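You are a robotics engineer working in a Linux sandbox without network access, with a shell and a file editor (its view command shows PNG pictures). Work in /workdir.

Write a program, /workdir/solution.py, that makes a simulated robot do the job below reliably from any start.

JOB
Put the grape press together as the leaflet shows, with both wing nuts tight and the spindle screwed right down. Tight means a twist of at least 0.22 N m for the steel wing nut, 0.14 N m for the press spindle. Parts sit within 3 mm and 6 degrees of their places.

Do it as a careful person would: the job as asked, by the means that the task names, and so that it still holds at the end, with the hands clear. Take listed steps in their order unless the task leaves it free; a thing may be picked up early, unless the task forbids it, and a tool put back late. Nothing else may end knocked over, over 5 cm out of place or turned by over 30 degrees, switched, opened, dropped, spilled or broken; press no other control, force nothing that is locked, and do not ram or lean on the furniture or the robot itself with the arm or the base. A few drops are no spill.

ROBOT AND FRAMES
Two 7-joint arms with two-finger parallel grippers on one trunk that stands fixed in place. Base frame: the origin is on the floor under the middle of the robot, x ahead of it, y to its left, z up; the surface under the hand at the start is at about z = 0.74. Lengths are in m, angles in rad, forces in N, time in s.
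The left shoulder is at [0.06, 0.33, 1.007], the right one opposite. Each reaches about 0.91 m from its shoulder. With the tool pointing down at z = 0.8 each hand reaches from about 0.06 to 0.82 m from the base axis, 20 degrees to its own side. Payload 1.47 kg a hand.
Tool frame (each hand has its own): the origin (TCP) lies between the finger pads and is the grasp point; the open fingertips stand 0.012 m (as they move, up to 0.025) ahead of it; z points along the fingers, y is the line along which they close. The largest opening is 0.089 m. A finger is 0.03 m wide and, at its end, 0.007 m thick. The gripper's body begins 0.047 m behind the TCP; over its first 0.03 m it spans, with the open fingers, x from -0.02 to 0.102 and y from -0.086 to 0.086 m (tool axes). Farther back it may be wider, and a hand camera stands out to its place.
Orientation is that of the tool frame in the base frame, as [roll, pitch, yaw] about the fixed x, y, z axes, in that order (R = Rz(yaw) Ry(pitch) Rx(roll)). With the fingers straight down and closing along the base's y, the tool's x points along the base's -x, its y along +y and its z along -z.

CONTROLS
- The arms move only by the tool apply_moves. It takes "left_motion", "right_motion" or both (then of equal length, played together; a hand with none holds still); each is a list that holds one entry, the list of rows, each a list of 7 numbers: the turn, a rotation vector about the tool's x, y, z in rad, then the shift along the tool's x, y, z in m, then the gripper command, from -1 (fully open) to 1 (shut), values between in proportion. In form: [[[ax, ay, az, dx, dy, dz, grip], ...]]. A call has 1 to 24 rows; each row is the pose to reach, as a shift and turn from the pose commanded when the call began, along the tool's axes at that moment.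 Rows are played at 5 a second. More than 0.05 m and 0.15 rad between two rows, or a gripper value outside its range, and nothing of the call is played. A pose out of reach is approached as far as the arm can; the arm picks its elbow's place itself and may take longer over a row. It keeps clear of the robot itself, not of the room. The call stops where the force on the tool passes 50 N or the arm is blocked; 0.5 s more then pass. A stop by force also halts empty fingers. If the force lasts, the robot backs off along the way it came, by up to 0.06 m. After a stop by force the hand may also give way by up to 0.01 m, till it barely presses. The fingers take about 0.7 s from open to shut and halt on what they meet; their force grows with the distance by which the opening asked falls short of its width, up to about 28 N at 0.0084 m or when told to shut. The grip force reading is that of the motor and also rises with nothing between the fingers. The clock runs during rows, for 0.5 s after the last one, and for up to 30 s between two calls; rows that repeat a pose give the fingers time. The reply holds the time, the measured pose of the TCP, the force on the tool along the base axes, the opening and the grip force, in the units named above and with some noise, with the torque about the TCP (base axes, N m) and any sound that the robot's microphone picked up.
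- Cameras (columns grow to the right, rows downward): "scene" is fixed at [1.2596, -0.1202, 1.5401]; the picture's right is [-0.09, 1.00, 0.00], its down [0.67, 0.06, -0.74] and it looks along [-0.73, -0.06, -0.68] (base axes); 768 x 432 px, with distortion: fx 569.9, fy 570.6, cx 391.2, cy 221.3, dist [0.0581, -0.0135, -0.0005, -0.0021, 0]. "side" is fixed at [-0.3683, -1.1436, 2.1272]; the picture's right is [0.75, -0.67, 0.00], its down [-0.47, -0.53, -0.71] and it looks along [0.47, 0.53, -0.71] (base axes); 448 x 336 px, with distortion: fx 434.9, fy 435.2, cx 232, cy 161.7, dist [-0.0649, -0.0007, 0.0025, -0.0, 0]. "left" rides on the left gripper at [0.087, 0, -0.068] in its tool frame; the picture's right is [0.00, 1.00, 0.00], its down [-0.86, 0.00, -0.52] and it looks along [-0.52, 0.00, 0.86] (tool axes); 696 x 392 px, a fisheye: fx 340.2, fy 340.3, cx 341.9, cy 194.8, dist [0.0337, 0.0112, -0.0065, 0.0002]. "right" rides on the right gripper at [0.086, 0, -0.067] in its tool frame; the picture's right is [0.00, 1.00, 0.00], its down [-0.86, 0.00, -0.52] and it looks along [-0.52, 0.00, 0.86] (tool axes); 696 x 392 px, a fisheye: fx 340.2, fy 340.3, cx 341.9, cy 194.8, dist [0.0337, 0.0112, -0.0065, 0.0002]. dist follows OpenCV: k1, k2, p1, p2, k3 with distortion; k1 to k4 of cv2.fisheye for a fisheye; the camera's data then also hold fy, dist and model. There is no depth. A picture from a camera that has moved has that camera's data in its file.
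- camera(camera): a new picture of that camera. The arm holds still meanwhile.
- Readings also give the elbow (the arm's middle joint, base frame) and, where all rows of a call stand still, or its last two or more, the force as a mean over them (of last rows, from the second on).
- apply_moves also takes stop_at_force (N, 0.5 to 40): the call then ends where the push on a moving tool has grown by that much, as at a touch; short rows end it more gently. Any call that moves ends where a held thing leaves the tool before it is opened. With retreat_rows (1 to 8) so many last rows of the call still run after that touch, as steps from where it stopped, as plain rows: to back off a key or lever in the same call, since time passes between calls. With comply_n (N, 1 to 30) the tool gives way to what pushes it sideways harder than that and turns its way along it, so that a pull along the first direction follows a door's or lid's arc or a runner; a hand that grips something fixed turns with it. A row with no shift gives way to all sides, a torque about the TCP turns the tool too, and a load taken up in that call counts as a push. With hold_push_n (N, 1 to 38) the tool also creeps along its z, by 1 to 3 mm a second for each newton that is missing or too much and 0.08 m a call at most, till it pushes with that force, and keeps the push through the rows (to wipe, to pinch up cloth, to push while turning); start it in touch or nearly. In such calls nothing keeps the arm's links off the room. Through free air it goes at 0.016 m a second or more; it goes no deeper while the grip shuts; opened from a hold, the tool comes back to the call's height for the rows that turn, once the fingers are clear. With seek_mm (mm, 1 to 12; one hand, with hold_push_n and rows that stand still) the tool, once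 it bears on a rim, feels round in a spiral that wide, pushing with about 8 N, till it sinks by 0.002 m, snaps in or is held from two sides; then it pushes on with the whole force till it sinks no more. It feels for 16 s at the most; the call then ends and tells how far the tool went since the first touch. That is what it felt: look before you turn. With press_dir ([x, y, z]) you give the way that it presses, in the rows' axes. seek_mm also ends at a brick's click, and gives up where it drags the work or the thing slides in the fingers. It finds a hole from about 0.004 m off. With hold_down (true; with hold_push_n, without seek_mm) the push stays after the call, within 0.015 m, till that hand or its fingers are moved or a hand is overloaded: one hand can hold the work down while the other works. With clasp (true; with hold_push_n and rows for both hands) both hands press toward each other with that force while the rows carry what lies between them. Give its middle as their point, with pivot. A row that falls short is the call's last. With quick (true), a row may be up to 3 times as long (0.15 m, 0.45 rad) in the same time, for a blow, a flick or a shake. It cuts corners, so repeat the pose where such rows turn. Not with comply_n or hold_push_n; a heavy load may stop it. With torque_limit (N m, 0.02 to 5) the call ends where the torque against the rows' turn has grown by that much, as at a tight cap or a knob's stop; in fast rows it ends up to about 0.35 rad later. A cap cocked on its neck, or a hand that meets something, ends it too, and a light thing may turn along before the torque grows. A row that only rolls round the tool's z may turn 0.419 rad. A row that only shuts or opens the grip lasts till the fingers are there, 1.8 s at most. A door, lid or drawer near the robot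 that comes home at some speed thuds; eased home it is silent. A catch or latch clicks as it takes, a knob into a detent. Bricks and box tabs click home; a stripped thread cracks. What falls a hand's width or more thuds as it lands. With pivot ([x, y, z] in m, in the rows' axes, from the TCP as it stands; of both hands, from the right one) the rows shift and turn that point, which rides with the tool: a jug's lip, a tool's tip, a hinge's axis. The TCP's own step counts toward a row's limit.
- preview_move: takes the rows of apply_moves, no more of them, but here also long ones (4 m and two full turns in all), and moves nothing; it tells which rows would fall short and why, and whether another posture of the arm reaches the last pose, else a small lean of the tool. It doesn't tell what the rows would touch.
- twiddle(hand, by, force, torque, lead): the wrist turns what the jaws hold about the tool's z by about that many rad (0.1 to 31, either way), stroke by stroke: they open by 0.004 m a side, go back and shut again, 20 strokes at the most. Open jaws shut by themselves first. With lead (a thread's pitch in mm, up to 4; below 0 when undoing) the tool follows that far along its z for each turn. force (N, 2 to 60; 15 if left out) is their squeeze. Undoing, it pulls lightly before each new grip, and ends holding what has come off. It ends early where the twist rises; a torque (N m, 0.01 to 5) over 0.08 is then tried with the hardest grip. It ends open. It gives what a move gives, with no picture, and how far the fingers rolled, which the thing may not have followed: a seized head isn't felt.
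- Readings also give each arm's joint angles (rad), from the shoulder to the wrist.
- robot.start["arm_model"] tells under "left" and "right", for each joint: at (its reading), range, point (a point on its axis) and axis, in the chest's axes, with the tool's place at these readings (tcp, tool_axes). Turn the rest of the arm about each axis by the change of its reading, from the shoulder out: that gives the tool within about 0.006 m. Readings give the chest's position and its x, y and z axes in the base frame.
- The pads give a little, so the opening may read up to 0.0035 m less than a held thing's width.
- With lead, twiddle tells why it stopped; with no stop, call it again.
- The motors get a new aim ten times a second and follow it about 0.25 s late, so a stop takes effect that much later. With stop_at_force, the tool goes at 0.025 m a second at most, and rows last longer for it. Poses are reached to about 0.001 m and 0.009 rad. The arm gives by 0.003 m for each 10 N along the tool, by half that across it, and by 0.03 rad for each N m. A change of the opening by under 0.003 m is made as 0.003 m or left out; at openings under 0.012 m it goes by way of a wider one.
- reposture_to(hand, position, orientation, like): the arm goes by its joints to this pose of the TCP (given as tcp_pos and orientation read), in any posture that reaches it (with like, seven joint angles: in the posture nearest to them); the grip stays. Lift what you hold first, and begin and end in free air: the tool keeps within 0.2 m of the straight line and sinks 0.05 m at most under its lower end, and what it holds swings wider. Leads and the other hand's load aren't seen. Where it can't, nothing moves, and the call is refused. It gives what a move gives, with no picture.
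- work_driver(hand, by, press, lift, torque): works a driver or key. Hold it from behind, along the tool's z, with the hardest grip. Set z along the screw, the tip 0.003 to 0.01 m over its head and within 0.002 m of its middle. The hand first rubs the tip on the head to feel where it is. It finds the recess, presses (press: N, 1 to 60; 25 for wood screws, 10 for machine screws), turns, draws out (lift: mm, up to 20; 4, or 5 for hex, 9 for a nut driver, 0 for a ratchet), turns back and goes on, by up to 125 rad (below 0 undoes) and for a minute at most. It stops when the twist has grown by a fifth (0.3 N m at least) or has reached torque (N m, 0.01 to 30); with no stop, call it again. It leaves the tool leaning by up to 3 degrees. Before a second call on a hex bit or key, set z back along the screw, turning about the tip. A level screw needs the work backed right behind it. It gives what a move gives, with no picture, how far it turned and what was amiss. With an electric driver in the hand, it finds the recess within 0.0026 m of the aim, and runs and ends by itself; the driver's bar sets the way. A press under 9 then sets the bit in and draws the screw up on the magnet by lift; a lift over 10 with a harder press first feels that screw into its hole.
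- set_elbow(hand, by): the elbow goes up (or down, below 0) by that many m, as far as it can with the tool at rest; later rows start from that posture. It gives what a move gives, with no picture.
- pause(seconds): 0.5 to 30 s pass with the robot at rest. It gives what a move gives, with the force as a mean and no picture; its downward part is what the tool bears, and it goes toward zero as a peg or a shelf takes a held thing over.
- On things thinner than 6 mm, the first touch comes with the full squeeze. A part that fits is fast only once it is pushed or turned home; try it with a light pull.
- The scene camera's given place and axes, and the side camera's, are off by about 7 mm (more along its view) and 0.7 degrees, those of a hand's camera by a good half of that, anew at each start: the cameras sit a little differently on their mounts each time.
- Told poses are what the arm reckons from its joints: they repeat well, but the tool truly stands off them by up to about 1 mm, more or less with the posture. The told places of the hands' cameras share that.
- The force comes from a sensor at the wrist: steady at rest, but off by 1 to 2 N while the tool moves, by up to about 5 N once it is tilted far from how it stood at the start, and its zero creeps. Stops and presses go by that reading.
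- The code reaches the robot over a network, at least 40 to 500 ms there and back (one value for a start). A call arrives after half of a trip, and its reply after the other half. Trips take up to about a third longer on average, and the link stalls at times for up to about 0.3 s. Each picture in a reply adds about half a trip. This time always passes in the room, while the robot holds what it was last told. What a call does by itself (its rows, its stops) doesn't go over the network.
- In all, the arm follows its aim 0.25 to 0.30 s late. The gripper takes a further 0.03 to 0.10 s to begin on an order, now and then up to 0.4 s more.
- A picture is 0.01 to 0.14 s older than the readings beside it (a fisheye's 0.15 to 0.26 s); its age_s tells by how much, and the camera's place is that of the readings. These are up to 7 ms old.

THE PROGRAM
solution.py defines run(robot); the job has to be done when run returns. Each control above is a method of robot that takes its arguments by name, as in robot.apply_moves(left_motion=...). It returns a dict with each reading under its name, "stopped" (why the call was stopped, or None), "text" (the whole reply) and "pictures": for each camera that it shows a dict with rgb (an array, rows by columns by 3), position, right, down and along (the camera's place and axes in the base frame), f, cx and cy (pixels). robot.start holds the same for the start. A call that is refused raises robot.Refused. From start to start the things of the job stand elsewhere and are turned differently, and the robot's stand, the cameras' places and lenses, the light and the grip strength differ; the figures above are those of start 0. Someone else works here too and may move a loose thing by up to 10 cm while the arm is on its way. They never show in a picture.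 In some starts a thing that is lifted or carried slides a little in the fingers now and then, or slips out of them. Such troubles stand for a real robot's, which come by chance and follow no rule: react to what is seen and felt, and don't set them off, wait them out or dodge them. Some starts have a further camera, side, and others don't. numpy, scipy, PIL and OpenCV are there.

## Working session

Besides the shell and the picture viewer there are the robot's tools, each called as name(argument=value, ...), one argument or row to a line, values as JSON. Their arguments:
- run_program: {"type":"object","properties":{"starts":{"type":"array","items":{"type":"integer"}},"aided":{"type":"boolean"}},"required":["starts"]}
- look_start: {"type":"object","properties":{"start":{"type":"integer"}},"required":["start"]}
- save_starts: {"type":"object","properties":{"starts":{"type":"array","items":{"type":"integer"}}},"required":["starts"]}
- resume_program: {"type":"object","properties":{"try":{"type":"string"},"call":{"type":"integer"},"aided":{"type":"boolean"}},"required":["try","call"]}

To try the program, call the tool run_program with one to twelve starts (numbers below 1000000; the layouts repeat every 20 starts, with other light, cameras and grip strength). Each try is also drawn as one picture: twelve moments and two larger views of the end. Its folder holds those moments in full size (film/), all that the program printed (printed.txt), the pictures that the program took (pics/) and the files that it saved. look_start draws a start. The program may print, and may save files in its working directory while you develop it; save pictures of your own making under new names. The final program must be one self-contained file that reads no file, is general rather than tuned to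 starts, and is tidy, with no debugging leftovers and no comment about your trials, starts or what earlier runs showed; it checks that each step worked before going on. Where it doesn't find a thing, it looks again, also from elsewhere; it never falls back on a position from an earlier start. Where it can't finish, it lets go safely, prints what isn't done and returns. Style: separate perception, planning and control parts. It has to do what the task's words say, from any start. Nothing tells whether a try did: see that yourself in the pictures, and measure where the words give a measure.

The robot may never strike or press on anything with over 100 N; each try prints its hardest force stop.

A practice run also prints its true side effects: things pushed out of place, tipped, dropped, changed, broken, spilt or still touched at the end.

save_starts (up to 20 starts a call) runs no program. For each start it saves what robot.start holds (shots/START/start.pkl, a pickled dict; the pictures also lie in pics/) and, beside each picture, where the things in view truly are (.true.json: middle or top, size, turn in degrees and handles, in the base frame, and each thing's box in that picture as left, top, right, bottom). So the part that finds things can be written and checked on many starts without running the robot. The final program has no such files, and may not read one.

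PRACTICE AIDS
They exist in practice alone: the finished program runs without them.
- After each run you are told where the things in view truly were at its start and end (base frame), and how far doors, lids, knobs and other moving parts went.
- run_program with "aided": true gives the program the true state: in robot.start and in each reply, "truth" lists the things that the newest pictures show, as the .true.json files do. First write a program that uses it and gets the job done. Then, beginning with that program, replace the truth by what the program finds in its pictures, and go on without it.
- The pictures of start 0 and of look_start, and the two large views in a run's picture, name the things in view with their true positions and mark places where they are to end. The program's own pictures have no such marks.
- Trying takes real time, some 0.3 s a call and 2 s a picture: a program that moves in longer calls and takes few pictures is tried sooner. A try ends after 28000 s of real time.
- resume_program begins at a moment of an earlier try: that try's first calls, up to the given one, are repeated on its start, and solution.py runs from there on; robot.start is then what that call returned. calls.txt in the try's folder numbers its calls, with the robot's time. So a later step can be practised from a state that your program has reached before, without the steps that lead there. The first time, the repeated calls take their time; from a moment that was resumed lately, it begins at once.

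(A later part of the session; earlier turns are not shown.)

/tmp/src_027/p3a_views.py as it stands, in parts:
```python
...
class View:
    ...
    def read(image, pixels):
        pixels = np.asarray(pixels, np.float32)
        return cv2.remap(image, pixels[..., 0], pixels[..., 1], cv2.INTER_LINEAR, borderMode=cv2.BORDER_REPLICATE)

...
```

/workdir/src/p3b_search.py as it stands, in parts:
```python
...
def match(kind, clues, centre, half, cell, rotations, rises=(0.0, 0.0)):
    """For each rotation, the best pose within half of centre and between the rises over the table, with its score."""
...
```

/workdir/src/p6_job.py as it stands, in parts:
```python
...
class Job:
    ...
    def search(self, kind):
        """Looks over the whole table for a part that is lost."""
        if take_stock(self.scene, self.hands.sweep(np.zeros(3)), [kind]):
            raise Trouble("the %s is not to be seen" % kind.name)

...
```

run_program(
  starts=[121,127,128,129,130,131,136,137],
)

```text
start 121: the program ran to its end; ended at 1729 s after 612 calls; force stops 0; side effects: none; picture: runs/029_start121/film.png
truly, at the start (base frame, m): oak stave middle [0.551, 0.211, 0.796], turned -89.0 degrees; oak stave middle [0.552, 0.163, 0.796], turned -89.0 degrees; oak stave middle [0.553, 0.115, 0.796], turned -89.0 degrees; oak stave middle [0.611, 0.212, 0.796], turned -89.0 degrees; oak stave middle [0.612, 0.164, 0.796], turned -89.0 degrees; oak stave middle [0.613, 0.116, 0.796], turned -89.0 degrees; oak stave middle [0.542, -0.339, 0.796], turned -88.0 degrees; oak stave middle [0.544, -0.387, 0.796], turned -88.0 degrees; oak stave middle [0.545, -0.435, 0.796], turned -88.0 degrees; oak stave middle [0.602, -0.337, 0.796], turned -88.0 degrees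; oak stave middle [0.603, -0.384, 0.796], turned -88.0 degrees; oak stave middle [0.605, -0.432, 0.796], turned -88.0 degrees; pressing plate middle [0.706, 0.339, 0.773], turned 159.0 degrees; basket hoop middle [0.728, 0.133, 0.748], turned 96.0 degrees; press yoke middle [0.474, -0.021, 0.751], turned 85.0 degrees; brass collar middle [0.817, -0.309, 0.755], turned 26.0 degrees
truly, at the end (base frame, m): oak stave middle [0.655, -0.157, 0.812], turned 163.0 degrees; oak stave middle [0.715, -0.062, 0.812], turned 133.0 degrees; oak stave middle [0.728, -0.119, 0.812], turned -107.0 degrees; oak stave middle [0.63, -0.141, 0.812], turned -47.0 degrees; oak stave middle [0.618, -0.085, 0.812], turned -107.0 degrees; oak stave middle [0.66, -0.045, 0.812], turned -167.0 degrees; oak stave middle [0.616, -0.115, 0.812], turned 103.0 degrees; oak stave middle [0.686, -0.159, 0.812], turned 13.0 degrees; oak stave middle [0.69, -0.046, 0.812], turned -17.0 degrees; oak stave middle [0.729, -0.089, 0.812], turned -77.0 degrees; oak stave middle [0.634, -0.059, 0.812], turned 43.0 degrees; oak stave middle [0.712, -0.144, 0.812], turned 43.0 degrees; pressing plate middle [0.673, -0.102, 0.803], turned 131.0 degrees; basket hoop middle [0.673, 0.009, 0.847], turned -149.0 degrees; press yoke middle [0.668, -0.104, 0.911], turned 91.0 degrees; brass collar middle [0.772, -0.271, 0.755], turned -44.0 degrees
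Trouble: the stave is not seen in its place
Trouble: the stave is not seen in its place
Trouble: the stave slipped out of the fingers
Trouble: the hoop slipped out of the fingers
Trouble: no grip reaches the hoop
Trouble: no grip reaches the hoop
Trouble: no grip reaches the hoop
Trouble: no grip reaches the hoop
Trouble: no grip reaches the hoop
Trouble: no grip reaches the hoop
GAVE UP the hoop could not be fitted
Trouble: the collar does not go into its place
Trouble: the collar slipped out of the fingers
Trouble: the collar slipped out of the fingers
Trouble: the collar does not go into its place
Trouble: the collar does not go into its place
Trouble: the collar slipped out of the fingers
Trouble: the collar does not go into its place
GAVE UP the collar could not be fitted
Trouble: the yoke slipped out of the fingers
Trouble: the yoke slipped out of the fingers
Trouble: the yoke slipped out of the fingers
Trouble: the yoke slipped out of the fingers
Trouble: the yoke slipped out of the fingers
Trouble: the yoke slipped out of the fingers
Trouble: the yoke slipped out of the fingers
GAVE UP the yoke could not be fitted
Not done: 1 x yoke, 2 x wing nut, 1 x spindle

start 127: the program crashed; ended at 2169 s after 808 calls; force stops 0; side effects: gp nut0 on the floor; picture: runs/029_start127/film.png
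truly, at the start (base frame, m): oak stave middle [0.482, 0.309, 0.796], turned -109.0 degrees; oak stave middle [0.466, 0.264, 0.796], turned -109.0 degrees; oak stave middle [0.451, 0.219, 0.796], turned -109.0 degrees; oak stave middle [0.539, 0.29, 0.796], turned -109.0 degrees; oak stave middle [0.523, 0.245, 0.796], turned -109.0 degrees; oak stave middle [0.508, 0.199, 0.796], turned -109.0 degrees; oak stave middle [0.475, -0.206, 0.796], turned -101.0 degrees; oak stave middle [0.466, -0.254, 0.796], turned -101.0 degrees; oak stave middle [0.458, -0.301, 0.796], turned -101.0 degrees; oak stave middle [0.534, -0.217, 0.796], turned -101.0 degrees; oak stave middle [0.525, -0.264, 0.796], turned -101.0 degrees; oak stave middle [0.516, -0.312, 0.796], turned -101.0 degrees; pressing plate middle [0.613, 0.449, 0.773], turned 66.0 degrees; basket hoop middle [0.659, 0.254, 0.748], turned -87.0 degrees; press yoke middle [0.464, 0.014, 0.751], turned -91.0 degrees; brass collar middle [0.813, -0.35, 0.755], turned -17.0 degrees
truly, at the end (base frame, m): oak stave middle [0.666, 0.041, 0.813], turned 135.0 degrees; oak stave middle [0.665, -0.04, 0.813], turned -135.0 degrees; oak stave middle [0.681, -0.015, 0.812], turned -106.0 degrees; oak stave middle [0.64, 0.056, 0.812], turned 165.0 degrees; oak stave middle [0.518, 0.238, 0.803], turned -108.0 degrees; oak stave middle [0.61, 0.056, 0.812], turned -165.0 degrees; oak stave middle [0.681, 0.015, 0.812], turned -75.0 degrees; oak stave middle [0.611, -0.055, 0.813], turned -15.0 degrees; oak stave middle [0.585, -0.04, 0.813], turned -45.0 degrees; oak stave middle [0.64, -0.055, 0.813], turned -165.0 degrees; oak stave middle [0.569, -0.015, 0.813], turned -75.0 degrees; oak stave middle [0.569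, 0.015, 0.812], turned -106.0 degrees; pressing plate middle [0.625, 0.0, 0.803], turned 27.0 degrees; basket hoop middle [0.625, 0.004, 0.849], turned -119.0 degrees; press yoke middle [0.625, 0.0, 0.891], turned -90.0 degrees; brass collar middle [0.625, 0.107, 0.865], turned 33.0 degrees
of the stave
Trouble: the stave slipped out of the fingers
Trouble: no grip reaches the stave
Trouble: the fingers did not get hold of the stave
Trouble: the fingers did not get hold of the stave
GAVE UP the stave could not be fitted
Trouble: the hoop slipped out of the fingers
Trouble: the collar is not where it was
Trouble: the collar slipped out of the fingers
Trouble: the collar slipped out of the fingers
Trouble: the yoke slipped out of the fingers
Trouble: the wing nut slipped out of the fingers
Trouble: the wing nut slipped out of the fingers
Trouble: the wing nut slipped out of the fingers
Trouble: no grip reaches the wing nut
GAVE UP the wing nut could not be fitted
Traceback (most recent call last):
  File "solution.py", line 2119, in run
    job.assemble()
    ~~~~~~~~~~~~^^
  File "solution.py", line 2216, in assemble
    try: self.fill(seat)
         ~~~~~~~~~^^^^^^
  File "solution.py", line 1999, in fill
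    self.advance(seat)
    ~~~~~~~~~~~~^^^^^^
  File "solution.py", line 2019, in advance
    return self.locate(seat)
           ~~~~~~~~~~~^^^^^^
  File "solution.py", line 2087, in locate
    rating, frame = find_near(scene, views, thing)
                    ~~~~~~~~~^^^^^^^^^^^^^^^^^^^^^
  File "solution.py", line 1184, in find_near
    return likeliest(kind, rated, [finder.polish(kind, thing.frame, 0.003, TUMBLED)]
                                   ~~~~~~~~~~~~~^^^^^^^^^^^^^^^^^^^^^^^^^^^^^^^^^^^
  File "solution.py", line 1032, in polish
    frame = best(match(kind, clues, middle, 4 * cell, cell / 2, [turned(np.array(by)) @ frame[:3, :3] for by in turns], rises))[1]
                 ~~~~~^^^^^^^^^^^^^^^^^^^^^^^^^^^^^^^^^^^^^^^^^^^^^^^^^^^^^^^^^^^^^^^^^^^^^^^^^^^^^^^^^^^^^^^^^^^^^^^^^^^^^^^^
  File "solution.py", line 840, in match
    volumes.append(np.lib.stride_tricks.sliding_window_view(volume, tuple(window[::-1]), (1, 2, 3)))
                   ~~~~~~~~~~~~~~~~~~~~~~~~~~~~~~~~~~~~~~~~^^^^^^^^^^^^^^^^^^^^^^^^^^^^^^^^^^^^^^^^
ValueError: `window_shape` cannot contain negative values

start 128: the program ran to its end; ended at 3686 s after 1263 calls; force stops 0; side effects: gp screw on the floor; picture: runs/029_start128/film.png
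truly, at the start (base frame, m): oak stave middle [0.341, 0.125, 0.796], turned -94.0 degrees; oak stave middle [0.338, 0.077, 0.796], turned -94.0 degrees; oak stave middle [0.334, 0.029, 0.796], turned -94.0 degrees; oak stave middle [0.401, 0.121, 0.796], turned -94.0 degrees; oak stave middle [0.398, 0.073, 0.796], turned -94.0 degrees; oak stave middle [0.394, 0.025, 0.796], turned -94.0 degrees; oak stave middle [0.361, -0.346, 0.796], turned -88.0 degrees; oak stave middle [0.362, -0.394, 0.796], turned -88.0 degrees; oak stave middle [0.364, -0.442, 0.796], turned -88.0 degrees; oak stave middle [0.421, -0.344, 0.796], turned -88.0 degrees; oak stave middle [0.422, -0.392, 0.796], turned -88.0 degrees; oak stave middle [0.424, -0.44, 0.796], turned -88.0 degrees; pressing plate middle [0.434, 0.31, 0.773], turned -131.0 degrees; basket hoop middle [0.527, 0.078, 0.748], turned -102.0 degrees; press yoke middle [0.282, -0.196, 0.751], turned -91.0 degrees; brass collar middle [0.476, -0.41, 0.755], turned 172.0 degrees
truly, at the end (base frame, m): oak stave middle [0.531, -0.165, 0.812], turned -105.0 degrees; oak stave middle [0.49, -0.093, 0.813], turned 165.0 degrees; oak stave middle [0.474, -0.143, 0.775], turned -103.0 degrees; oak stave middle [0.517, -0.19, 0.813], turned -135.0 degrees; oak stave middle [0.494, -0.204, 0.819], turned -165.0 degrees; oak stave middle [0.516, -0.109, 0.812], turned -45.0 degrees; oak stave middle [0.262, -0.538, 0.796], turned -42.0 degrees; oak stave middle [0.298, -0.57, 0.796], turned -42.0 degrees; oak stave middle [0.46, -0.096, 0.813], turned 15.0 degrees; oak stave middle [0.302, -0.493, 0.796], turned -41.0 degrees; oak stave middle [0.418, -0.132, 0.813], turned 75.0 degrees; oak stave middle [0.434, -0.109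, 0.812], turned 45.0 degrees; pressing plate middle [0.452, -0.18, 0.798], turned 119.0 degrees; basket hoop middle [0.42, -0.1, 0.813], turned -106.0 degrees; press yoke middle [0.475, -0.151, 0.891], turned -90.0 degrees; brass collar middle [0.476, -0.256, 0.865], turned 12.0 degrees
Trouble: the plate slipped out of the fingers
Trouble: no grip reaches the plate
Trouble: no grip reaches the plate
Trouble: no grip reaches the plate
Trouble: no grip reaches the plate
Trouble: no grip reaches the plate
Trouble: no grip reaches the plate
GAVE UP the plate could not be fitted
Trouble: no grip reaches the stave
Trouble: no grip reaches the stave
Trouble: no grip reaches the stave
Trouble: no grip reaches the stave
GAVE UP the stave could not be fitted
Trouble: no grip reaches the stave
Trouble: no grip reaches the stave
Trouble: no grip reaches the stave
Trouble: no grip reaches the stave
Trouble: no grip reaches the stave
GAVE UP the stave could not be fitted
Trouble: no grip reaches the stave
Trouble: no grip reaches the stave
Trouble: no grip reaches the stave
Trouble: no grip reaches the stave
Trouble: no grip reaches the stave
Trouble: no grip reaches the stave
GAVE UP the stave could not be fitted
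Trouble: the hoop is not seen in its place
Trouble: the hoop slipped out of the fingers
Trouble: the fingers did not get hold of the hoop
Trouble: the fingers did not get hold of the hoop
Trouble: the fingers did not get hold of the hoop
Trouble: the fingers did not get hold of the hoop
Trouble: the fingers did not get hold of the hoop
GAVE UP the hoop could not be fitted
Trouble: the collar slipped out of the fingers
Trouble: the collar slipped out of the fingers
Trouble: the yoke slipped out of the fingers
Trouble: the wing nut slipped out of the fingers
Trouble: the wing nut slipped out of the fingers
Trouble: the wing nut slipped out of the fingers
Trouble: the left arm did not get through
Trouble: the left arm did not get through
GAVE UP the wing nut could not be fitted
Trouble: the spindle slipped out of the fingers
Trouble: no grip reaches the spindle
Trouble: the spindle is not to be seen
Trouble: the spindle is not to be seen
Trouble: the spindle is not to be seen
GAVE UP the spindle could not be fitted
The press is put together.

start 129: the program did not end by itself; ended at 727 s after 283 calls; force stops 0; side effects: none; picture: runs/029_start129/film.png
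truly, at the start (base frame, m): oak stave middle [0.316, 0.168, 0.796], turned -86.0 degrees; oak stave middle [0.32, 0.12, 0.796], turned -86.0 degrees; oak stave middle [0.323, 0.072, 0.796], turned -86.0 degrees; oak stave middle [0.376, 0.172, 0.796], turned -86.0 degrees; oak stave middle [0.38, 0.124, 0.796], turned -86.0 degrees; oak stave middle [0.383, 0.076, 0.796], turned -86.0 degrees; oak stave middle [0.357, -0.302, 0.796], turned -115.0 degrees; oak stave middle [0.336, -0.345, 0.796], turned -115.0 degrees; oak stave middle [0.316, -0.389, 0.796], turned -115.0 degrees; oak stave middle [0.411, -0.328, 0.796], turned -115.0 degrees; oak stave middle [0.391, -0.371, 0.796], turned -115.0 degrees; oak stave middle [0.37, -0.415, 0.796], turned -115.0 degrees; pressing plate middle [0.474, 0.384, 0.773], turned 69.0 degrees; basket hoop middle [0.53, 0.177, 0.748], turned 79.0 degrees; press yoke middle [0.303, -0.125, 0.751], turned -87.0 degrees; brass collar middle [0.529, -0.298, 0.755], turned -63.0 degrees
truly, at the end (base frame, m): oak stave middle [0.316, 0.168, 0.796], turned -86.0 degrees; oak stave middle [0.441, 0.007, 0.782], turned -61.0 degrees; oak stave middle [0.531, -0.085, 0.812], turned -76.0 degrees; oak stave middle [0.376, 0.172, 0.796], turned -86.0 degrees; oak stave middle [0.379, 0.124, 0.796], turned -86.0 degrees; oak stave middle [0.383, 0.076, 0.796], turned -86.0 degrees; oak stave middle [0.357, -0.302, 0.796], turned -115.0 degrees; oak stave middle [0.336, -0.345, 0.796], turned -115.0 degrees; oak stave middle [0.316, -0.389, 0.796], turned -115.0 degrees; oak stave middle [0.411, -0.328, 0.796], turned -115.0 degrees; oak stave middle [0.391, -0.371, 0.796], turned -115.0 degrees; oak stave middle [0.37, -0.415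, 0.796], turned -115.0 degrees; pressing plate middle [0.492, 0.085, 0.768], turned -51.0 degrees; basket hoop middle [0.531, 0.179, 0.748], turned 79.0 degrees; press yoke middle [0.303, -0.125, 0.751], turned -87.0 degrees; brass collar middle [0.529, -0.298, 0.755], turned -63.0 degrees
Trouble: the plate slipped out of the fingers
Trouble: it found no way there; nothing moved
Trouble: no grip reaches the plate
Trouble: no grip reaches the plate
Trouble: no grip reaches the plate
GAVE UP the plate could not be fitted
Trouble: the stave slipped out of the fingers

start 130: the program ran to its end; ended at 2093 s after 866 calls; force stops 0; side effects: none; picture: runs/029_start130/film.png
truly, at the start (base frame, m): oak stave middle [0.394, 0.169, 0.796], turned -91.0 degrees; oak stave middle [0.393, 0.121, 0.796], turned -91.0 degrees; oak stave middle [0.393, 0.073, 0.796], turned -91.0 degrees; oak stave middle [0.454, 0.168, 0.796], turned -91.0 degrees; oak stave middle [0.453, 0.12, 0.796], turned -91.0 degrees; oak stave middle [0.453, 0.072, 0.796], turned -91.0 degrees; oak stave middle [0.447, -0.387, 0.796], turned -88.0 degrees; oak stave middle [0.449, -0.435, 0.796], turned -88.0 degrees; oak stave middle [0.451, -0.483, 0.796], turned -88.0 degrees; oak stave middle [0.507, -0.385, 0.796], turned -88.0 degrees; oak stave middle [0.509, -0.433, 0.796], turned -88.0 degrees; oak stave middle [0.511, -0.481, 0.796], turned -88.0 degrees; pressing plate middle [0.709, 0.27, 0.773], turned -8.0 degrees; basket hoop middle [0.62, 0.087, 0.748], turned -100.0 degrees; press yoke middle [0.411, -0.111, 0.751], turned -87.0 degrees; brass collar middle [0.511, -0.309, 0.755], turned 20.0 degrees
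truly, at the end (base frame, m): oak stave middle [0.631, -0.135, 0.812], turned -75.0 degrees; oak stave middle [0.616, -0.109, 0.812], turned 134.0 degrees; oak stave middle [0.59, -0.095, 0.812], turned 165.0 degrees; oak stave middle [0.631, -0.165, 0.812], turned -104.0 degrees; oak stave middle [0.615, -0.192, 0.812], turned -135.0 degrees; oak stave middle [0.519, -0.165, 0.812], turned 105.0 degrees; oak stave middle [0.519, -0.135, 0.812], turned 76.0 degrees; oak stave middle [0.56, -0.094, 0.812], turned 15.0 degrees; oak stave middle [0.59, -0.206, 0.812], turned 16.0 degrees; oak stave middle [0.534, -0.191, 0.812], turned -44.0 degrees; oak stave middle [0.56, -0.206, 0.812], turned -15.0 degrees; oak stave middle [0.534, -0.109, 0.812], turned 45.0 degrees; pressing plate middle [0.575, -0.149, 0.803], turned 45.0 degrees; basket hoop middle [0.575, -0.15, 0.849], turned -75.0 degrees; press yoke middle [0.574, -0.151, 0.891], turned -91.0 degrees; brass collar middle [0.576, -0.045, 0.865], turned 28.0 degrees
Trouble: the plate slipped out of the fingers
Trouble: the plate slipped out of the fingers
Trouble: the stave slipped out of the fingers
Trouble: the stave slipped out of the fingers
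Trouble: the fingers did not get hold of the stave
Trouble: the stave slipped out of the fingers
Trouble: the wing nut slipped out of the fingers
Trouble: the wing nut slipped out of the fingers
The press is put together.

start 131: the program ran to its end; ended at 1746 s after 786 calls; force stops 0; side effects: none; picture: runs/029_start131/film.png
truly, at the start (base frame, m): oak stave middle [0.477, 0.097, 0.796], turned -85.0 degrees; oak stave middle [0.481, 0.05, 0.796], turned -85.0 degrees; oak stave middle [0.485, 0.002, 0.796], turned -85.0 degrees; oak stave middle [0.537, 0.102, 0.796], turned -85.0 degrees; oak stave middle [0.541, 0.054, 0.796], turned -85.0 degrees; oak stave middle [0.545, 0.007, 0.796], turned -85.0 degrees; oak stave middle [0.457, -0.423, 0.796], turned -99.0 degrees; oak stave middle [0.449, -0.47, 0.796], turned -99.0 degrees; oak stave middle [0.441, -0.517, 0.796], turned -99.0 degrees; oak stave middle [0.516, -0.433, 0.796], turned -99.0 degrees; oak stave middle [0.508, -0.48, 0.796], turned -99.0 degrees; oak stave middle [0.5, -0.527, 0.796], turned -99.0 degrees; pressing plate middle [0.573, 0.212, 0.773], turned 166.0 degrees; basket hoop middle [0.68, 0.015, 0.748], turned -88.0 degrees; press yoke middle [0.472, -0.211, 0.751], turned -88.0 degrees; brass collar middle [0.501, -0.364, 0.755], turned 162.0 degrees
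truly, at the end (base frame, m): oak stave middle [0.681, -0.186, 0.812], turned 104.0 degrees; oak stave middle [0.666, -0.16, 0.812], turned 135.0 degrees; oak stave middle [0.64, -0.144, 0.812], turned 165.0 degrees; oak stave middle [0.681, -0.215, 0.812], turned -105.0 degrees; oak stave middle [0.666, -0.241, 0.812], turned -135.0 degrees; oak stave middle [0.639, -0.256, 0.812], turned -165.0 degrees; oak stave middle [0.584, -0.241, 0.812], turned -45.0 degrees; oak stave middle [0.584, -0.159, 0.812], turned 44.0 degrees; oak stave middle [0.569, -0.215, 0.812], turned -75.0 degrees; oak stave middle [0.569, -0.185, 0.812], turned 75.0 degrees; oak stave middle [0.609, -0.256, 0.812], turned -15.0 degrees; oak stave middle [0.61, -0.145, 0.812], turned 15.0 degrees; pressing plate middle [0.626, -0.2, 0.803], turned 135.0 degrees; basket hoop middle [0.625, -0.2, 0.849], turned -53.0 degrees; press yoke middle [0.625, -0.199, 0.891], turned -90.0 degrees; brass collar middle [0.623, -0.306, 0.865], turned 169.0 degrees
Trouble: the stave slipped out of the fingers
Trouble: the fingers did not get hold of the stave
Trouble: the fingers did not get hold of the stave
Trouble: the collar slipped out of the fingers
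Trouble: the collar is not where it was
Trouble: the wing nut slipped out of the fingers
The press is put together.

start 136: the program ran to its end; ended at 2426 s after 879 calls; force stops 1, the hardest at 51 N; side effects: none; picture: runs/029_start136/film.png
truly, at the start (base frame, m): oak stave middle [0.506, 0.116, 0.796], turned -86.0 degrees; oak stave middle [0.509, 0.068, 0.796], turned -86.0 degrees; oak stave middle [0.512, 0.02, 0.796], turned -86.0 degrees; oak stave middle [0.566, 0.12, 0.796], turned -86.0 degrees; oak stave middle [0.569, 0.072, 0.796], turned -86.0 degrees; oak stave middle [0.572, 0.024, 0.796], turned -86.0 degrees; oak stave middle [0.487, -0.355, 0.796], turned -56.0 degrees; oak stave middle [0.514, -0.395, 0.796], turned -56.0 degrees; oak stave middle [0.541, -0.435, 0.796], turned -56.0 degrees; oak stave middle [0.537, -0.322, 0.796], turned -56.0 degrees; oak stave middle [0.564, -0.361, 0.796], turned -56.0 degrees; oak stave middle [0.59, -0.401, 0.796], turned -56.0 degrees; pressing plate middle [0.524, 0.285, 0.773], turned 52.0 degrees; basket hoop middle [0.77, 0.21, 0.748], turned 55.0 degrees; press yoke middle [0.407, -0.164, 0.751], turned -96.0 degrees; brass collar middle [0.663, -0.398, 0.755], turned 15.0 degrees
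truly, at the end (base frame, m): oak stave middle [0.59, -0.082, 0.812], turned 146.0 degrees; oak stave middle [0.562, -0.071, 0.813], turned 176.0 degrees; oak stave middle [0.525, -0.177, 0.813], turned -35.0 degrees; oak stave middle [0.583, -0.181, 0.813], turned -154.0 degrees; oak stave middle [0.532, -0.077, 0.813], turned -154.0 degrees; oak stave middle [0.5, -0.125, 0.812], turned -94.0 degrees; oak stave middle [0.505, -0.155, 0.813], turned 116.0 degrees; oak stave middle [0.609, -0.105, 0.813], turned -64.0 degrees; oak stave middle [0.615, -0.134, 0.812], turned 86.0 degrees; oak stave middle [0.51, -0.097, 0.812], turned 56.0 degrees; oak stave middle [0.553, -0.187, 0.813], turned -4.0 degrees; oak stave middle [0.605, -0.162, 0.813], turned 56.0 degrees; pressing plate middle [0.558, -0.128, 0.803], turned -67.0 degrees; basket hoop middle [0.558, -0.127, 0.849], turned 52.0 degrees; press yoke middle [0.558, -0.13, 0.891], turned -109.0 degrees; brass collar middle [0.523, -0.23, 0.865], turned 15.0 degrees
Trouble: the stave slipped out of the fingers
Trouble: the stave slipped out of the fingers
Trouble: the hoop slipped out of the fingers
Trouble: the yoke slipped out of the fingers
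Trouble: the yoke slipped out of the fingers
Trouble: the wing nut slipped out of the fingers
Trouble: the wing nut slipped out of the fingers
Trouble: the wing nut slipped out of the fingers
Trouble: the spindle slipped out of the fingers
Trouble: no grip reaches the spindle
Trouble: the right arm did not get through
Trouble: no grip reaches the spindle
Trouble: no grip reaches the spindle
GAVE UP the spindle could not be fitted
The press is put together.

start 137: the program ran to its end; ended at 1932 s after 806 calls; force stops 0; side effects: none; picture: runs/029_start137/film.png
truly, at the start (base frame, m): oak stave middle [0.377, 0.176, 0.796], turned -106.0 degrees; oak stave middle [0.364, 0.13, 0.796], turned -106.0 degrees; oak stave middle [0.351, 0.084, 0.796], turned -106.0 degrees; oak stave middle [0.435, 0.16, 0.796], turned -106.0 degrees; oak stave middle [0.422, 0.114, 0.796], turned -106.0 degrees; oak stave middle [0.408, 0.068, 0.796], turned -106.0 degrees; oak stave middle [0.47, -0.269, 0.796], turned -91.0 degrees; oak stave middle [0.469, -0.317, 0.796], turned -91.0 degrees; oak stave middle [0.469, -0.365, 0.796], turned -91.0 degrees; oak stave middle [0.53, -0.27, 0.796], turned -91.0 degrees; oak stave middle [0.529, -0.318, 0.796], turned -91.0 degrees; oak stave middle [0.529, -0.366, 0.796], turned -91.0 degrees; pressing plate middle [0.477, 0.388, 0.773], turned -6.0 degrees; basket hoop middle [0.558, 0.169, 0.748], turned -92.0 degrees; press yoke middle [0.342, -0.128, 0.751], turned -77.0 degrees; brass collar middle [0.38, -0.325, 0.755], turned 4.0 degrees
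truly, at the end (base frame, m): oak stave middle [0.581, -0.115, 0.812], turned -105.0 degrees; oak stave middle [0.54, -0.044, 0.812], turned 165.0 degrees; oak stave middle [0.581, -0.085, 0.812], turned -74.0 degrees; oak stave middle [0.566, -0.141, 0.812], turned -135.0 degrees; oak stave middle [0.539, -0.156, 0.812], turned -165.0 degrees; oak stave middle [0.566, -0.059, 0.812], turned -45.0 degrees; oak stave middle [0.51, -0.044, 0.812], turned -165.0 degrees; oak stave middle [0.469, -0.085, 0.812], turned -105.0 degrees; oak stave middle [0.484, -0.059, 0.812], turned 45.0 degrees; oak stave middle [0.484, -0.141, 0.812], turned -45.0 degrees; oak stave middle [0.509, -0.156, 0.812], turned 165.0 degrees; oak stave middle [0.469, -0.115, 0.812], turned 105.0 degrees; pressing plate middle [0.525, -0.1, 0.803], turned -62.0 degrees; basket hoop middle [0.524, -0.101, 0.849], turned -112.0 degrees; press yoke middle [0.525, -0.101, 0.891], turned -90.0 degrees; brass collar middle [0.525, -0.207, 0.865], turned 8.0 degrees
Trouble: the plate slipped out of the fingers
Trouble: the plate slipped out of the fingers
Trouble: the stave slipped out of the fingers
Trouble: the hoop slipped out of the fingers
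Trouble: the collar slipped out of the fingers
Trouble: the yoke slipped out of the fingers
Trouble: the wing nut slipped out of the fingers
Trouble: the wing nut slipped out of the fingers
Trouble: the spindle slipped out of the fingers
The press is put together.
```

```bash
cd /workdir; awk '{print $1,$4}' /tmp/mem.txt | tail -95 | sed -n '1~6p' | tr '\n' ' '; echo; cat > drops.py <<'E'
import sys,re
for run in sys.argv[1:]:
    print('==',run); L=open(run+'/notes.txt').read().split('\n'); on=False; line=''
    for i,l in enumerate(L):
        l=re.sub(r' +',' ',l).replace('[ ','[').replace(' ]',']')
        if 'slipped' in l:
            if on: print(line,'...again')
            on=True; line=('*' if L[i-1].startswith('DROP') else 'REAL ')+l.split()[2]+' c'+l.split()[-1]; continue
        if l.startswith('GAVE') : print(line if on else '','>>',l); on=False
        if not on: continue
        if ' located' in l:
            m=re.match(r' located [a-z ]+ ([\d.]+) (\[.*?\]) up (\[.*?\]) was (\[.*?\])',l); s=' L%s%s^%s'%(m[1],m[2],[round(float(x),1) for x in m[3][1:-1].split()])+('<-'+m[4] if ' L' not in line else '')
            line+=s if line.count(' L')<3 else ' L'
        elif ' take' in l: line+=' T'+re.search(r'(left|right) grip (\w+)',l)[1][0]+re.search(r'grip (\w+)',l)[1]
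        elif 'shove' in l: line+=' shove'
        elif 'stock' in l: line+=' stock'+re.search(r'[\d.]+ \[.*?\]',l)[0]
        elif 'TROUBLE' in l: line+=' !'+''.join(w[0] for w in l.split()[1:-2])
        elif 'seated?' in l and 'lowered' in ''.join(L[i-4:i]) and 'TROUBLE' not in L[i+1]: print(line,'OK'); on=False
    if on: print(line,'END')
E
python3 drops.py runs/029*
```

```text
20:50:09 605 20:56:10 3209 21:02:10 3077 21:08:10 3164 21:14:10 2850 21:20:11 2755 21:26:11 2752 21:32:11 2761 21:38:11 2755 21:44:11 2337 21:50:12 1006 21:56:12 738 22:02:12 719 22:08:12 706 22:14:12 686 22:20:12 367 
== runs/029_start121
*stave c198 L0.65[0.539 -0.281 0.745]^[0.0, 1.0, -0.0]<-[0.553 -0.292 0.812] Tl0 OK
*hoop c263 L0.51[0.675 0.006 0.846]^[0.1, 1.0, 0.1]<-[0.712 0.004 0.935] !ngrth L0.54[0.676 0.007 0.846]^[0.1, 1.0, 0.1] !ngrth L0.52[0.676 0.006 0.846]^[0.1, 1.0, 0.1] !ngrth L !ngrth L !ngrth L !ngrth L >> GAVE UP the hoop could not be fitted call 313
*collar c351 L0.62[0.655 -0.524 0.751]^[0.0, 1.0, -0.0]<-[0.686 -0.455 0.856] Tr1 ...again
*collar c366 L0.73[0.814 -0.304 0.74]^[0.0, 0.0, 1.0]<-[0.815 -0.309 0.768] Tr1 !tcdngiip L0.70[0.771 -0.27 0.74]^[0.0, -0.0, 1.0] Tr1 !tcdngiip L0.69[0.771 -0.269 0.74]^[-0.0, 0.0, 1.0] Tr1 ...again
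REAL collar c436 L0.54[0.786 -0.262 0.751]^[0.0, 1.0, 0.0]<-[0.771 -0.27 0.768] Tr6 Tr1 !tcdngiip >> GAVE UP the collar could not be fitted call 471
*yoke c505 L0.66[0.474 -0.021 0.74]^[0.0, 0.0, 1.0]<-[0.474 -0.02 0.768] Tr0 ...again
REAL yoke c526 L0.57[0.67 -0.101 0.9]^[0.2, -0.0, 1.0]<-[0.674 -0.098 0.942] Tr0 ...again
REAL yoke c541 L0.58[0.671 -0.101 0.9]^[0.2, -0.0, 1.0]<-[0.671 -0.101 0.942] Tr0 ...again
REAL yoke c556 L0.59[0.67 -0.101 0.9]^[0.2, -0.0, 1.0]<-[0.671 -0.1 0.953] Tr0 ...again
REAL yoke c571 L0.58[0.668 -0.101 0.9]^[0.2, -0.0, 1.0]<-[0.672 -0.1 0.953] Tr0 ...again
REAL yoke c586 L0.59[0.668 -0.102 0.9]^[0.2, -0.0, 1.0]<-[0.669 -0.1 0.946] Tr0 ...again
REAL yoke c601 L0.58[0.667 -0.102 0.9]^[0.2, -0.0, 1.0]<-[0.669 -0.101 0.953] >> GAVE UP the yoke could not be fitted call 610
== runs/029_start127
*plate c65 L0.60[0.614 0.449 0.74]^[-0.0, 0.0, 1.0]<-[0.613 0.45 0.768] Tl0 ...again
*plate c80 L0.61[0.614 0.45 0.74]^[-0.0, 0.0, 1.0]<-[0.612 0.45 0.768] Tl0 !tpinsiip L0.71[0.625 0.001 0.774]^[-0.0, 0.0, 1.0] Tl0 OK
*stave c128 L0.55[0.553 0.15 0.74]^[-0.0, 0.0, 1.0]<-[0.595 0.098 0.936] Tr1 !tsinsiip L0.45[0.681 -0.014 0.769]^[-0.0, -0.0, 1.0] Tl0 OK
REAL stave c269 L0.45[0.522 0.246 0.776]^[0.0, 0.0, 1.0]<-[0.522 0.245 0.783] Tl0 !tfdnghots L0.47[0.522 0.246 0.769]^[-0.0, 0.0, 1.0] Tr0 OK
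*stave c325 L0.51[0.447 0.218 0.759]^[0.5, -0.8, 0.1]<-[0.523 0.247 0.797] Tr0 OK
 >> GAVE UP the stave could not be fitted call 532
*hoop c543 L0.57[0.626 0. 0.843]^[0.0, -0.0, 1.0]<-[0.624 0.001 0.882] Tr0 !tcinwiw L0.65[0.642 -0.474 0.74]^[-0.0, -0.0, 1.0] Tr0 ...again
*collar c569 L0.63[0.642 -0.473 0.74]^[0.0, 0.0, 1.0]<-[0.64 -0.474 0.767] Tr0 ...again
*collar c584 L0.63[0.641 -0.473 0.74]^[-0.0, -0.0, 1.0]<-[0.641 -0.473 0.768] Tr0 OK
*yoke c623 L0.58[0.465 0.015 0.74]^[-0.0, 0.0, 1.0]<-[0.464 0.014 0.768] Tr0 OK
*wing c680 L0.42[0.677 -0.021 0.867]^[0.4, -0.9, -0.0]<-[0.59 -0.033 0.932] Tr18 Tl4 ...again
REAL wing c708 L0.45[0.468 -0.052 0.74]^[0.0, -0.0, 1.0]<-[0.474 -0.065 0.784] Tl0 ...again
REAL wing c731 L0.23[0.676 0.104 0.74]^[-0.0, 0.0, 1.0]<-[0.626 0.106 0.933] shove L0.35[0.659 0.052 0.83]^[0.8, 0.1, 0.5] !ngrtwn L0.24[0.679 0.001 0.796]^[0.9, -0.2, -0.4] stock0.40 [0.622 -0.096 0.742] >> GAVE UP the wing nut could not be fitted call 801
== runs/029_start128
*plate c66 L0.40[0.436 -0.211 0.818]^[-0.0, 0.9, -0.3]<-[0.473 -0.125 0.893] !ngrtp L0.47[0.435 -0.212 0.819]^[0.1, 0.9, -0.4] !ngrtp L0.48[0.435 -0.211 0.819]^[0.1, 0.9, -0.3] !ngrtp L !ngrtp L !ngrtp L !ngrtp L >> GAVE UP the plate could not be fitted call 124
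 >> GAVE UP the stave could not be fitted call 316
 >> GAVE UP the stave could not be fitted call 416
 >> GAVE UP the stave could not be fitted call 522
REAL hoop c550 L0.57[0.44 -0.143 0.829]^[0.1, 0.7, 0.7]<-[0.457 -0.152 0.943] Tr0 !tfdnghoth L0.60[0.441 -0.141 0.828]^[0.1, 0.7, 0.7] Tr0 !tfdnghoth L0.59[0.441 -0.141 0.828]^[0.1, 0.7, 0.7] Tr0 !tfdnghoth L Tr0 !tfdnghoth L Tr0 !tfdnghoth L >> GAVE UP the hoop could not be fitted call 617
*collar c637 L0.67[0.476 -0.411 0.74]^[-0.0, 0.0, 1.0]<-[0.476 -0.411 0.768] Tr0 ...again
REAL collar c651 L0.64[0.467 -0.404 0.751]^[0.0, 1.0, -0.0]<-[0.476 -0.314 0.899] Tr9 Tl6 Tr0 OK
*yoke c709 L0.67[0.283 -0.197 0.74]^[-0.0, 0.0, 1.0]<-[0.283 -0.197 0.768] Tl0 OK
REAL wing c757 L0.42[0.666 -0.316 0.754]^[-0.0, 0.9, -0.5]<-[0.671 -0.321 0.778] L0.52[0.598 -0.479 0.749]^[-0.0, 1.0, 0.0] Tr4 Tr0 OK
*wing c931 L0.57[0.538 0.131 0.749]^[0.3, 1.0, 0.0]<-[0.522 0.136 0.77] Tl18 ...again
*wing c950 L0.52[0.529 0.137 0.749]^[-0.3, 1.0, 0.0]<-[0.526 0.137 0.777] Tl17 !tladngt L0.47[0.382 -0.309 0.749]^[0.3, 1.0, 0.0] Tr20 !tladngt L0.53[0.382 -0.312 0.749]^[-0.3, 1.0, 0.0] Tr17 Tr4 Tr0 OK
 >> GAVE UP the wing nut could not be fitted call 1036
REAL spindle c1075 L0.40[0.425 -0.044 0.798]^[0.8, 0.3, -0.4]<-[0.494 -0.117 0.94] !ngrts L0.26[0.432 -0.05 0.818]^[0.8, 0.2, -0.6] stock0.33 [0.865 0.454 0.743] !tsintbs stock0.32 [0.805 0.402 0.75] !tsintbs stock0.37 [0.734 0.467 0.793] L0.32[0.847 0.456 0.745]^[0.3, -0.2, 0.9] stock0.32 [0.866 0.454 0.741] !tsintbs >> GAVE UP the spindle could not be fitted call 1261
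== runs/029_start129
*plate c66 !ifnwtnm L0.31[0.483 0.076 0.775]^[-0.1, 0.7, 0.7]<-[0.474 -0.026 0.934] stock0.40 [0.725 -0.788 0.783] L0.35[0.698 -0.741 0.826]^[0.0, 1.0, -0.2] !ngrtp L0.30[0.71 -0.744 0.828]^[0.1, 1.0, -0.2] stock0.35 [0.869 -0.763 0.797] L stock0.37 [0.725 -0.759 0.79] L !ngrtp L !ngrtp >> GAVE UP the plate could not be fitted call 248
*stave c271 END
== runs/029_start130
*plate c65 L0.52[0.708 0.271 0.742]^[0.0, -0.0, 1.0]<-[0.707 0.271 0.768] Tl1 ...again
*plate c81 L0.16[0.46 -0.024 0.906]^[-0.0, 0.5, -0.8]<-[0.581 -0.125 0.892] stock0.43 [0.717 -0.128 0.74] Tr0 OK
*stave c209 L0.46[0.479 0.012 0.745]^[-0.0, 1.0, -0.0]<-[0.493 -0.009 0.835] Tr2 OK
*stave c239 L0.43[0.509 -0.48 0.74]^[-0.0, 0.0, 1.0]<-[0.511 -0.465 0.831] Tr1 OK
REAL stave c325 L0.57[0.483 -0.051 0.745]^[0.0, -0.9, 0.4]<-[0.499 -0.133 0.892] Tr18 Tr12 Tr0 OK
*wing c575 L0.54[0.809 -0.473 0.749]^[0.3, 1.0, -0.0]<-[0.779 -0.462 0.78] shove L0.55[0.779 -0.522 0.749]^[-0.3, 1.0, 0.0] Tr21 Tl4 ...again
*wing c614 L0.53[0.434 -0.278 0.749]^[0.3, 1.0, 0.0]<-[0.443 -0.27 0.777] Tr20 Tl4 Tr0 OK
== runs/029_start131
*stave c161 L0.46[0.442 -0.518 0.774]^[0.0, -0.0, 1.0]<-[0.442 -0.517 0.782] Tr1 !tfdnghots L0.46[0.441 -0.518 0.769]^[0.0, 0.0, 1.0] Tr1 OK
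*collar c273 L0.57[0.585 -0.563 0.74]^[0.0, 0.0, 1.0]<-[0.584 -0.563 0.767] Tr0 !tcinwiw L0.61[0.499 -0.598 0.74]^[-0.0, -0.0, 1.0] Tr0 OK
*wing c482 L0.25[0.672 -0.446 0.756]^[0.9, 0.2, 0.4]<-[0.638 -0.364 0.941] stock0.45 [0.6 -0.505 0.749] L0.50[0.6 -0.505 0.749]^[-0.3, 1.0, 0.0] Tr21 Tl4 Tr0 OK
== runs/029_start136
*stave c136 L0.67[0.585 -0.285 0.745]^[0.0, 1.0, -0.0]<-[0.559 -0.252 0.934] Tr2 OK
*stave c201 L0.52[0.508 0.032 0.763]^[1.0, -0.2, -0.0]<-[0.57 0.014 0.831] Tr0 OK
*hoop c314 L0.61[0.574 -0.152 0.843]^[-0.0, 0.0, 1.0]<-[0.574 -0.151 0.883] Tr0 OK
*yoke c357 L0.65[0.406 -0.165 0.74]^[-0.0, -0.0, 1.0]<-[0.406 -0.165 0.768] Tr0 ...again
*yoke c374 L0.67[0.407 -0.165 0.74]^[-0.0, -0.0, 1.0]<-[0.435 -0.163 0.835] Tr0 OK
*wing c418 L0.46[0.49 0.153 0.754]^[0.0, 0.9, -0.5]<-[0.499 0.142 0.779] Tl14 Tr4 Tr0 OK
*wing c583 L0.47[0.486 0.155 0.749]^[0.3, 1.0, 0.0]<-[0.497 0.145 0.782] Tl18 Tr4 ...again
REAL wing c614 L0.44[0.524 0.202 0.754]^[-0.0, 0.9, -0.5]<-[0.521 0.2 0.779] Tl14 Tr4 Tr0 OK
*spindle c774 L0.47[0.529 0.07 0.744]^[0.2, 1.0, 0.1]<-[0.513 -0.019 0.95] !ngrts L0.46[0.527 0.068 0.75]^[-0.0, 1.0, 0.0] shove L0.46[0.524 0.059 0.75]^[-0.0, 1.0, 0.0] shove L shove L !tradngt L shove L !ngrts L !ngrts >> GAVE UP the spindle could not be fitted call 876
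== runs/029_start137
*plate c65 L0.68[0.476 0.387 0.74]^[-0.0, 0.0, 1.0]<-[0.475 0.388 0.768] Tl0 ...again
*plate c80 L0.67[0.477 0.389 0.74]^[0.0, 0.0, 1.0]<-[0.476 0.387 0.767] Tl0 OK
*stave c201 L0.59[0.488 -0.262 0.78]^[0.0, 1.0, 0.1]<-[0.51 -0.156 0.877] Tr1 OK
*hoop c276 L0.69[0.555 0.169 0.74]^[-0.0, -0.0, 1.0]<-[0.556 0.17 0.797] Tl0 OK
*collar c316 L0.59[0.38 -0.33 0.74]^[-0.0, -0.0, 1.0]<-[0.379 -0.325 0.768] Tr0 OK
*yoke c347 L0.67[0.336 -0.129 0.74]^[-0.0, 0.0, 1.0]<-[0.353 -0.125 0.788] Tl0 OK
*wing c410 L0.59[0.704 -0.362 0.74]^[0.0, -0.0, 1.0]<-[0.668 -0.257 0.868] Tr0 OK
*wing c567 L0.50[0.651 -0.332 0.74]^[-0.0, -0.0, 1.0]<-[0.65 -0.335 0.768] Tr0 OK
*spindle c713 L0.57[0.634 -0.256 0.746]^[0.2, -1.0, 0.1]<-[0.599 -0.219 0.94] Tr0 OK
```

```bash
cd /workdir && wc -l src/*.py && cat build.py && ls && tail -3 /tmp/mem.txt
```

```text
    12 src/p0_head.py
   231 src/p1_geometry.py
   302 src/p2_models.py
   150 src/p3a_views.py
   163 src/p3b_search.py
    91 src/p3c_scene.py
   252 src/p3d_finder.py
    93 src/p4a_kinematics.py
   297 src/p4b_planner.py
    78 src/p5a_arm.py
   279 src/p5b_handling.py
   174 src/p6_job.py
  2122 total
"""build.py: final; build.py dev [run:call] [files...]: dev build"""
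import glob,sys,pickle,re
s=''.join(open(f).read() for f in sorted(glob.glob('src/p*.py')))
args=sys.argv[1:]
if args:
    args.pop(0); s+=open('devtail.py').read()
    if args and ':' in args[0]:
        run,call=args.pop(0).split(':'); f=open(glob.glob(f'runs/{run}*/states.pkl')[0],'rb'); st=[]
        while True:
            try: st.append(pickle.load(f))
            except EOFError: break
        print('states at',[x['call'] for x in st]); x=st[-1] if call=='' else [x for x in st if x['call']==int(call)][-1]
        print('resume at call',x['call']); s+='STATE = %r\n'%x
    s+='\n'+''.join(open(f).read() for f in args)
else:
    s=s.replace('restore(job) if STATE else job.survey()','job.survey()')
    s=''.join(l for l in s.splitlines(True) if not re.match(r'\s*(note\(|(if not troubled: )?snapshot\(|robot = Logged)',l))
open('solution.py','w').write(s); print(len(s.splitlines()),'lines')
ba.py
build.py
dev.py
devtail.py
drops.py
dry.py
e1.py
e2.py
e3.py
e4.py
e5.py
e6.py
e7.py
e8.py
explore_lib.py
fake.py
fault.py
jt.py
last.sh
lib.py
pics
r6.py
runs
s0.py
shots
skip.py
solution.py
src
start0
stats.py
t1.py
t10.py
t11.py
t12.py
t13.py
t14.py
t15.py
t16.py
t17.py
t18.py
t19.py
t2.py
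t20.py
t21.py
t22.py
t23.py
t24.py
t25.py
t26.py
t27.py
t28.py
t29.py
t3.py
t30.py
t31.py
t32.py
t33.py
t34.py
t35.py
t36.py
t37.py
t38.py
t39.py
t4.py
t40.py
t41.py
t42.py
t43.py
t44.py
t45.py
t46.py
t47.py
t48.py
t49.py
t5.py
t50.py
t51.py
t6.py
t7.py
t8.py
t9.py
v
22:23:12 Mem: 3984 312 3733 13 125 3671 0.00 0.05 0.21 1/125 9424
22:24:12 Mem: 3984 309 3739 13 119 3674 0.00 0.04 0.19 1/126 9431
22:25:12 Mem: 3984 351 3665 13 184 3633 0.00 0.03 0.18 2/127 9573
```

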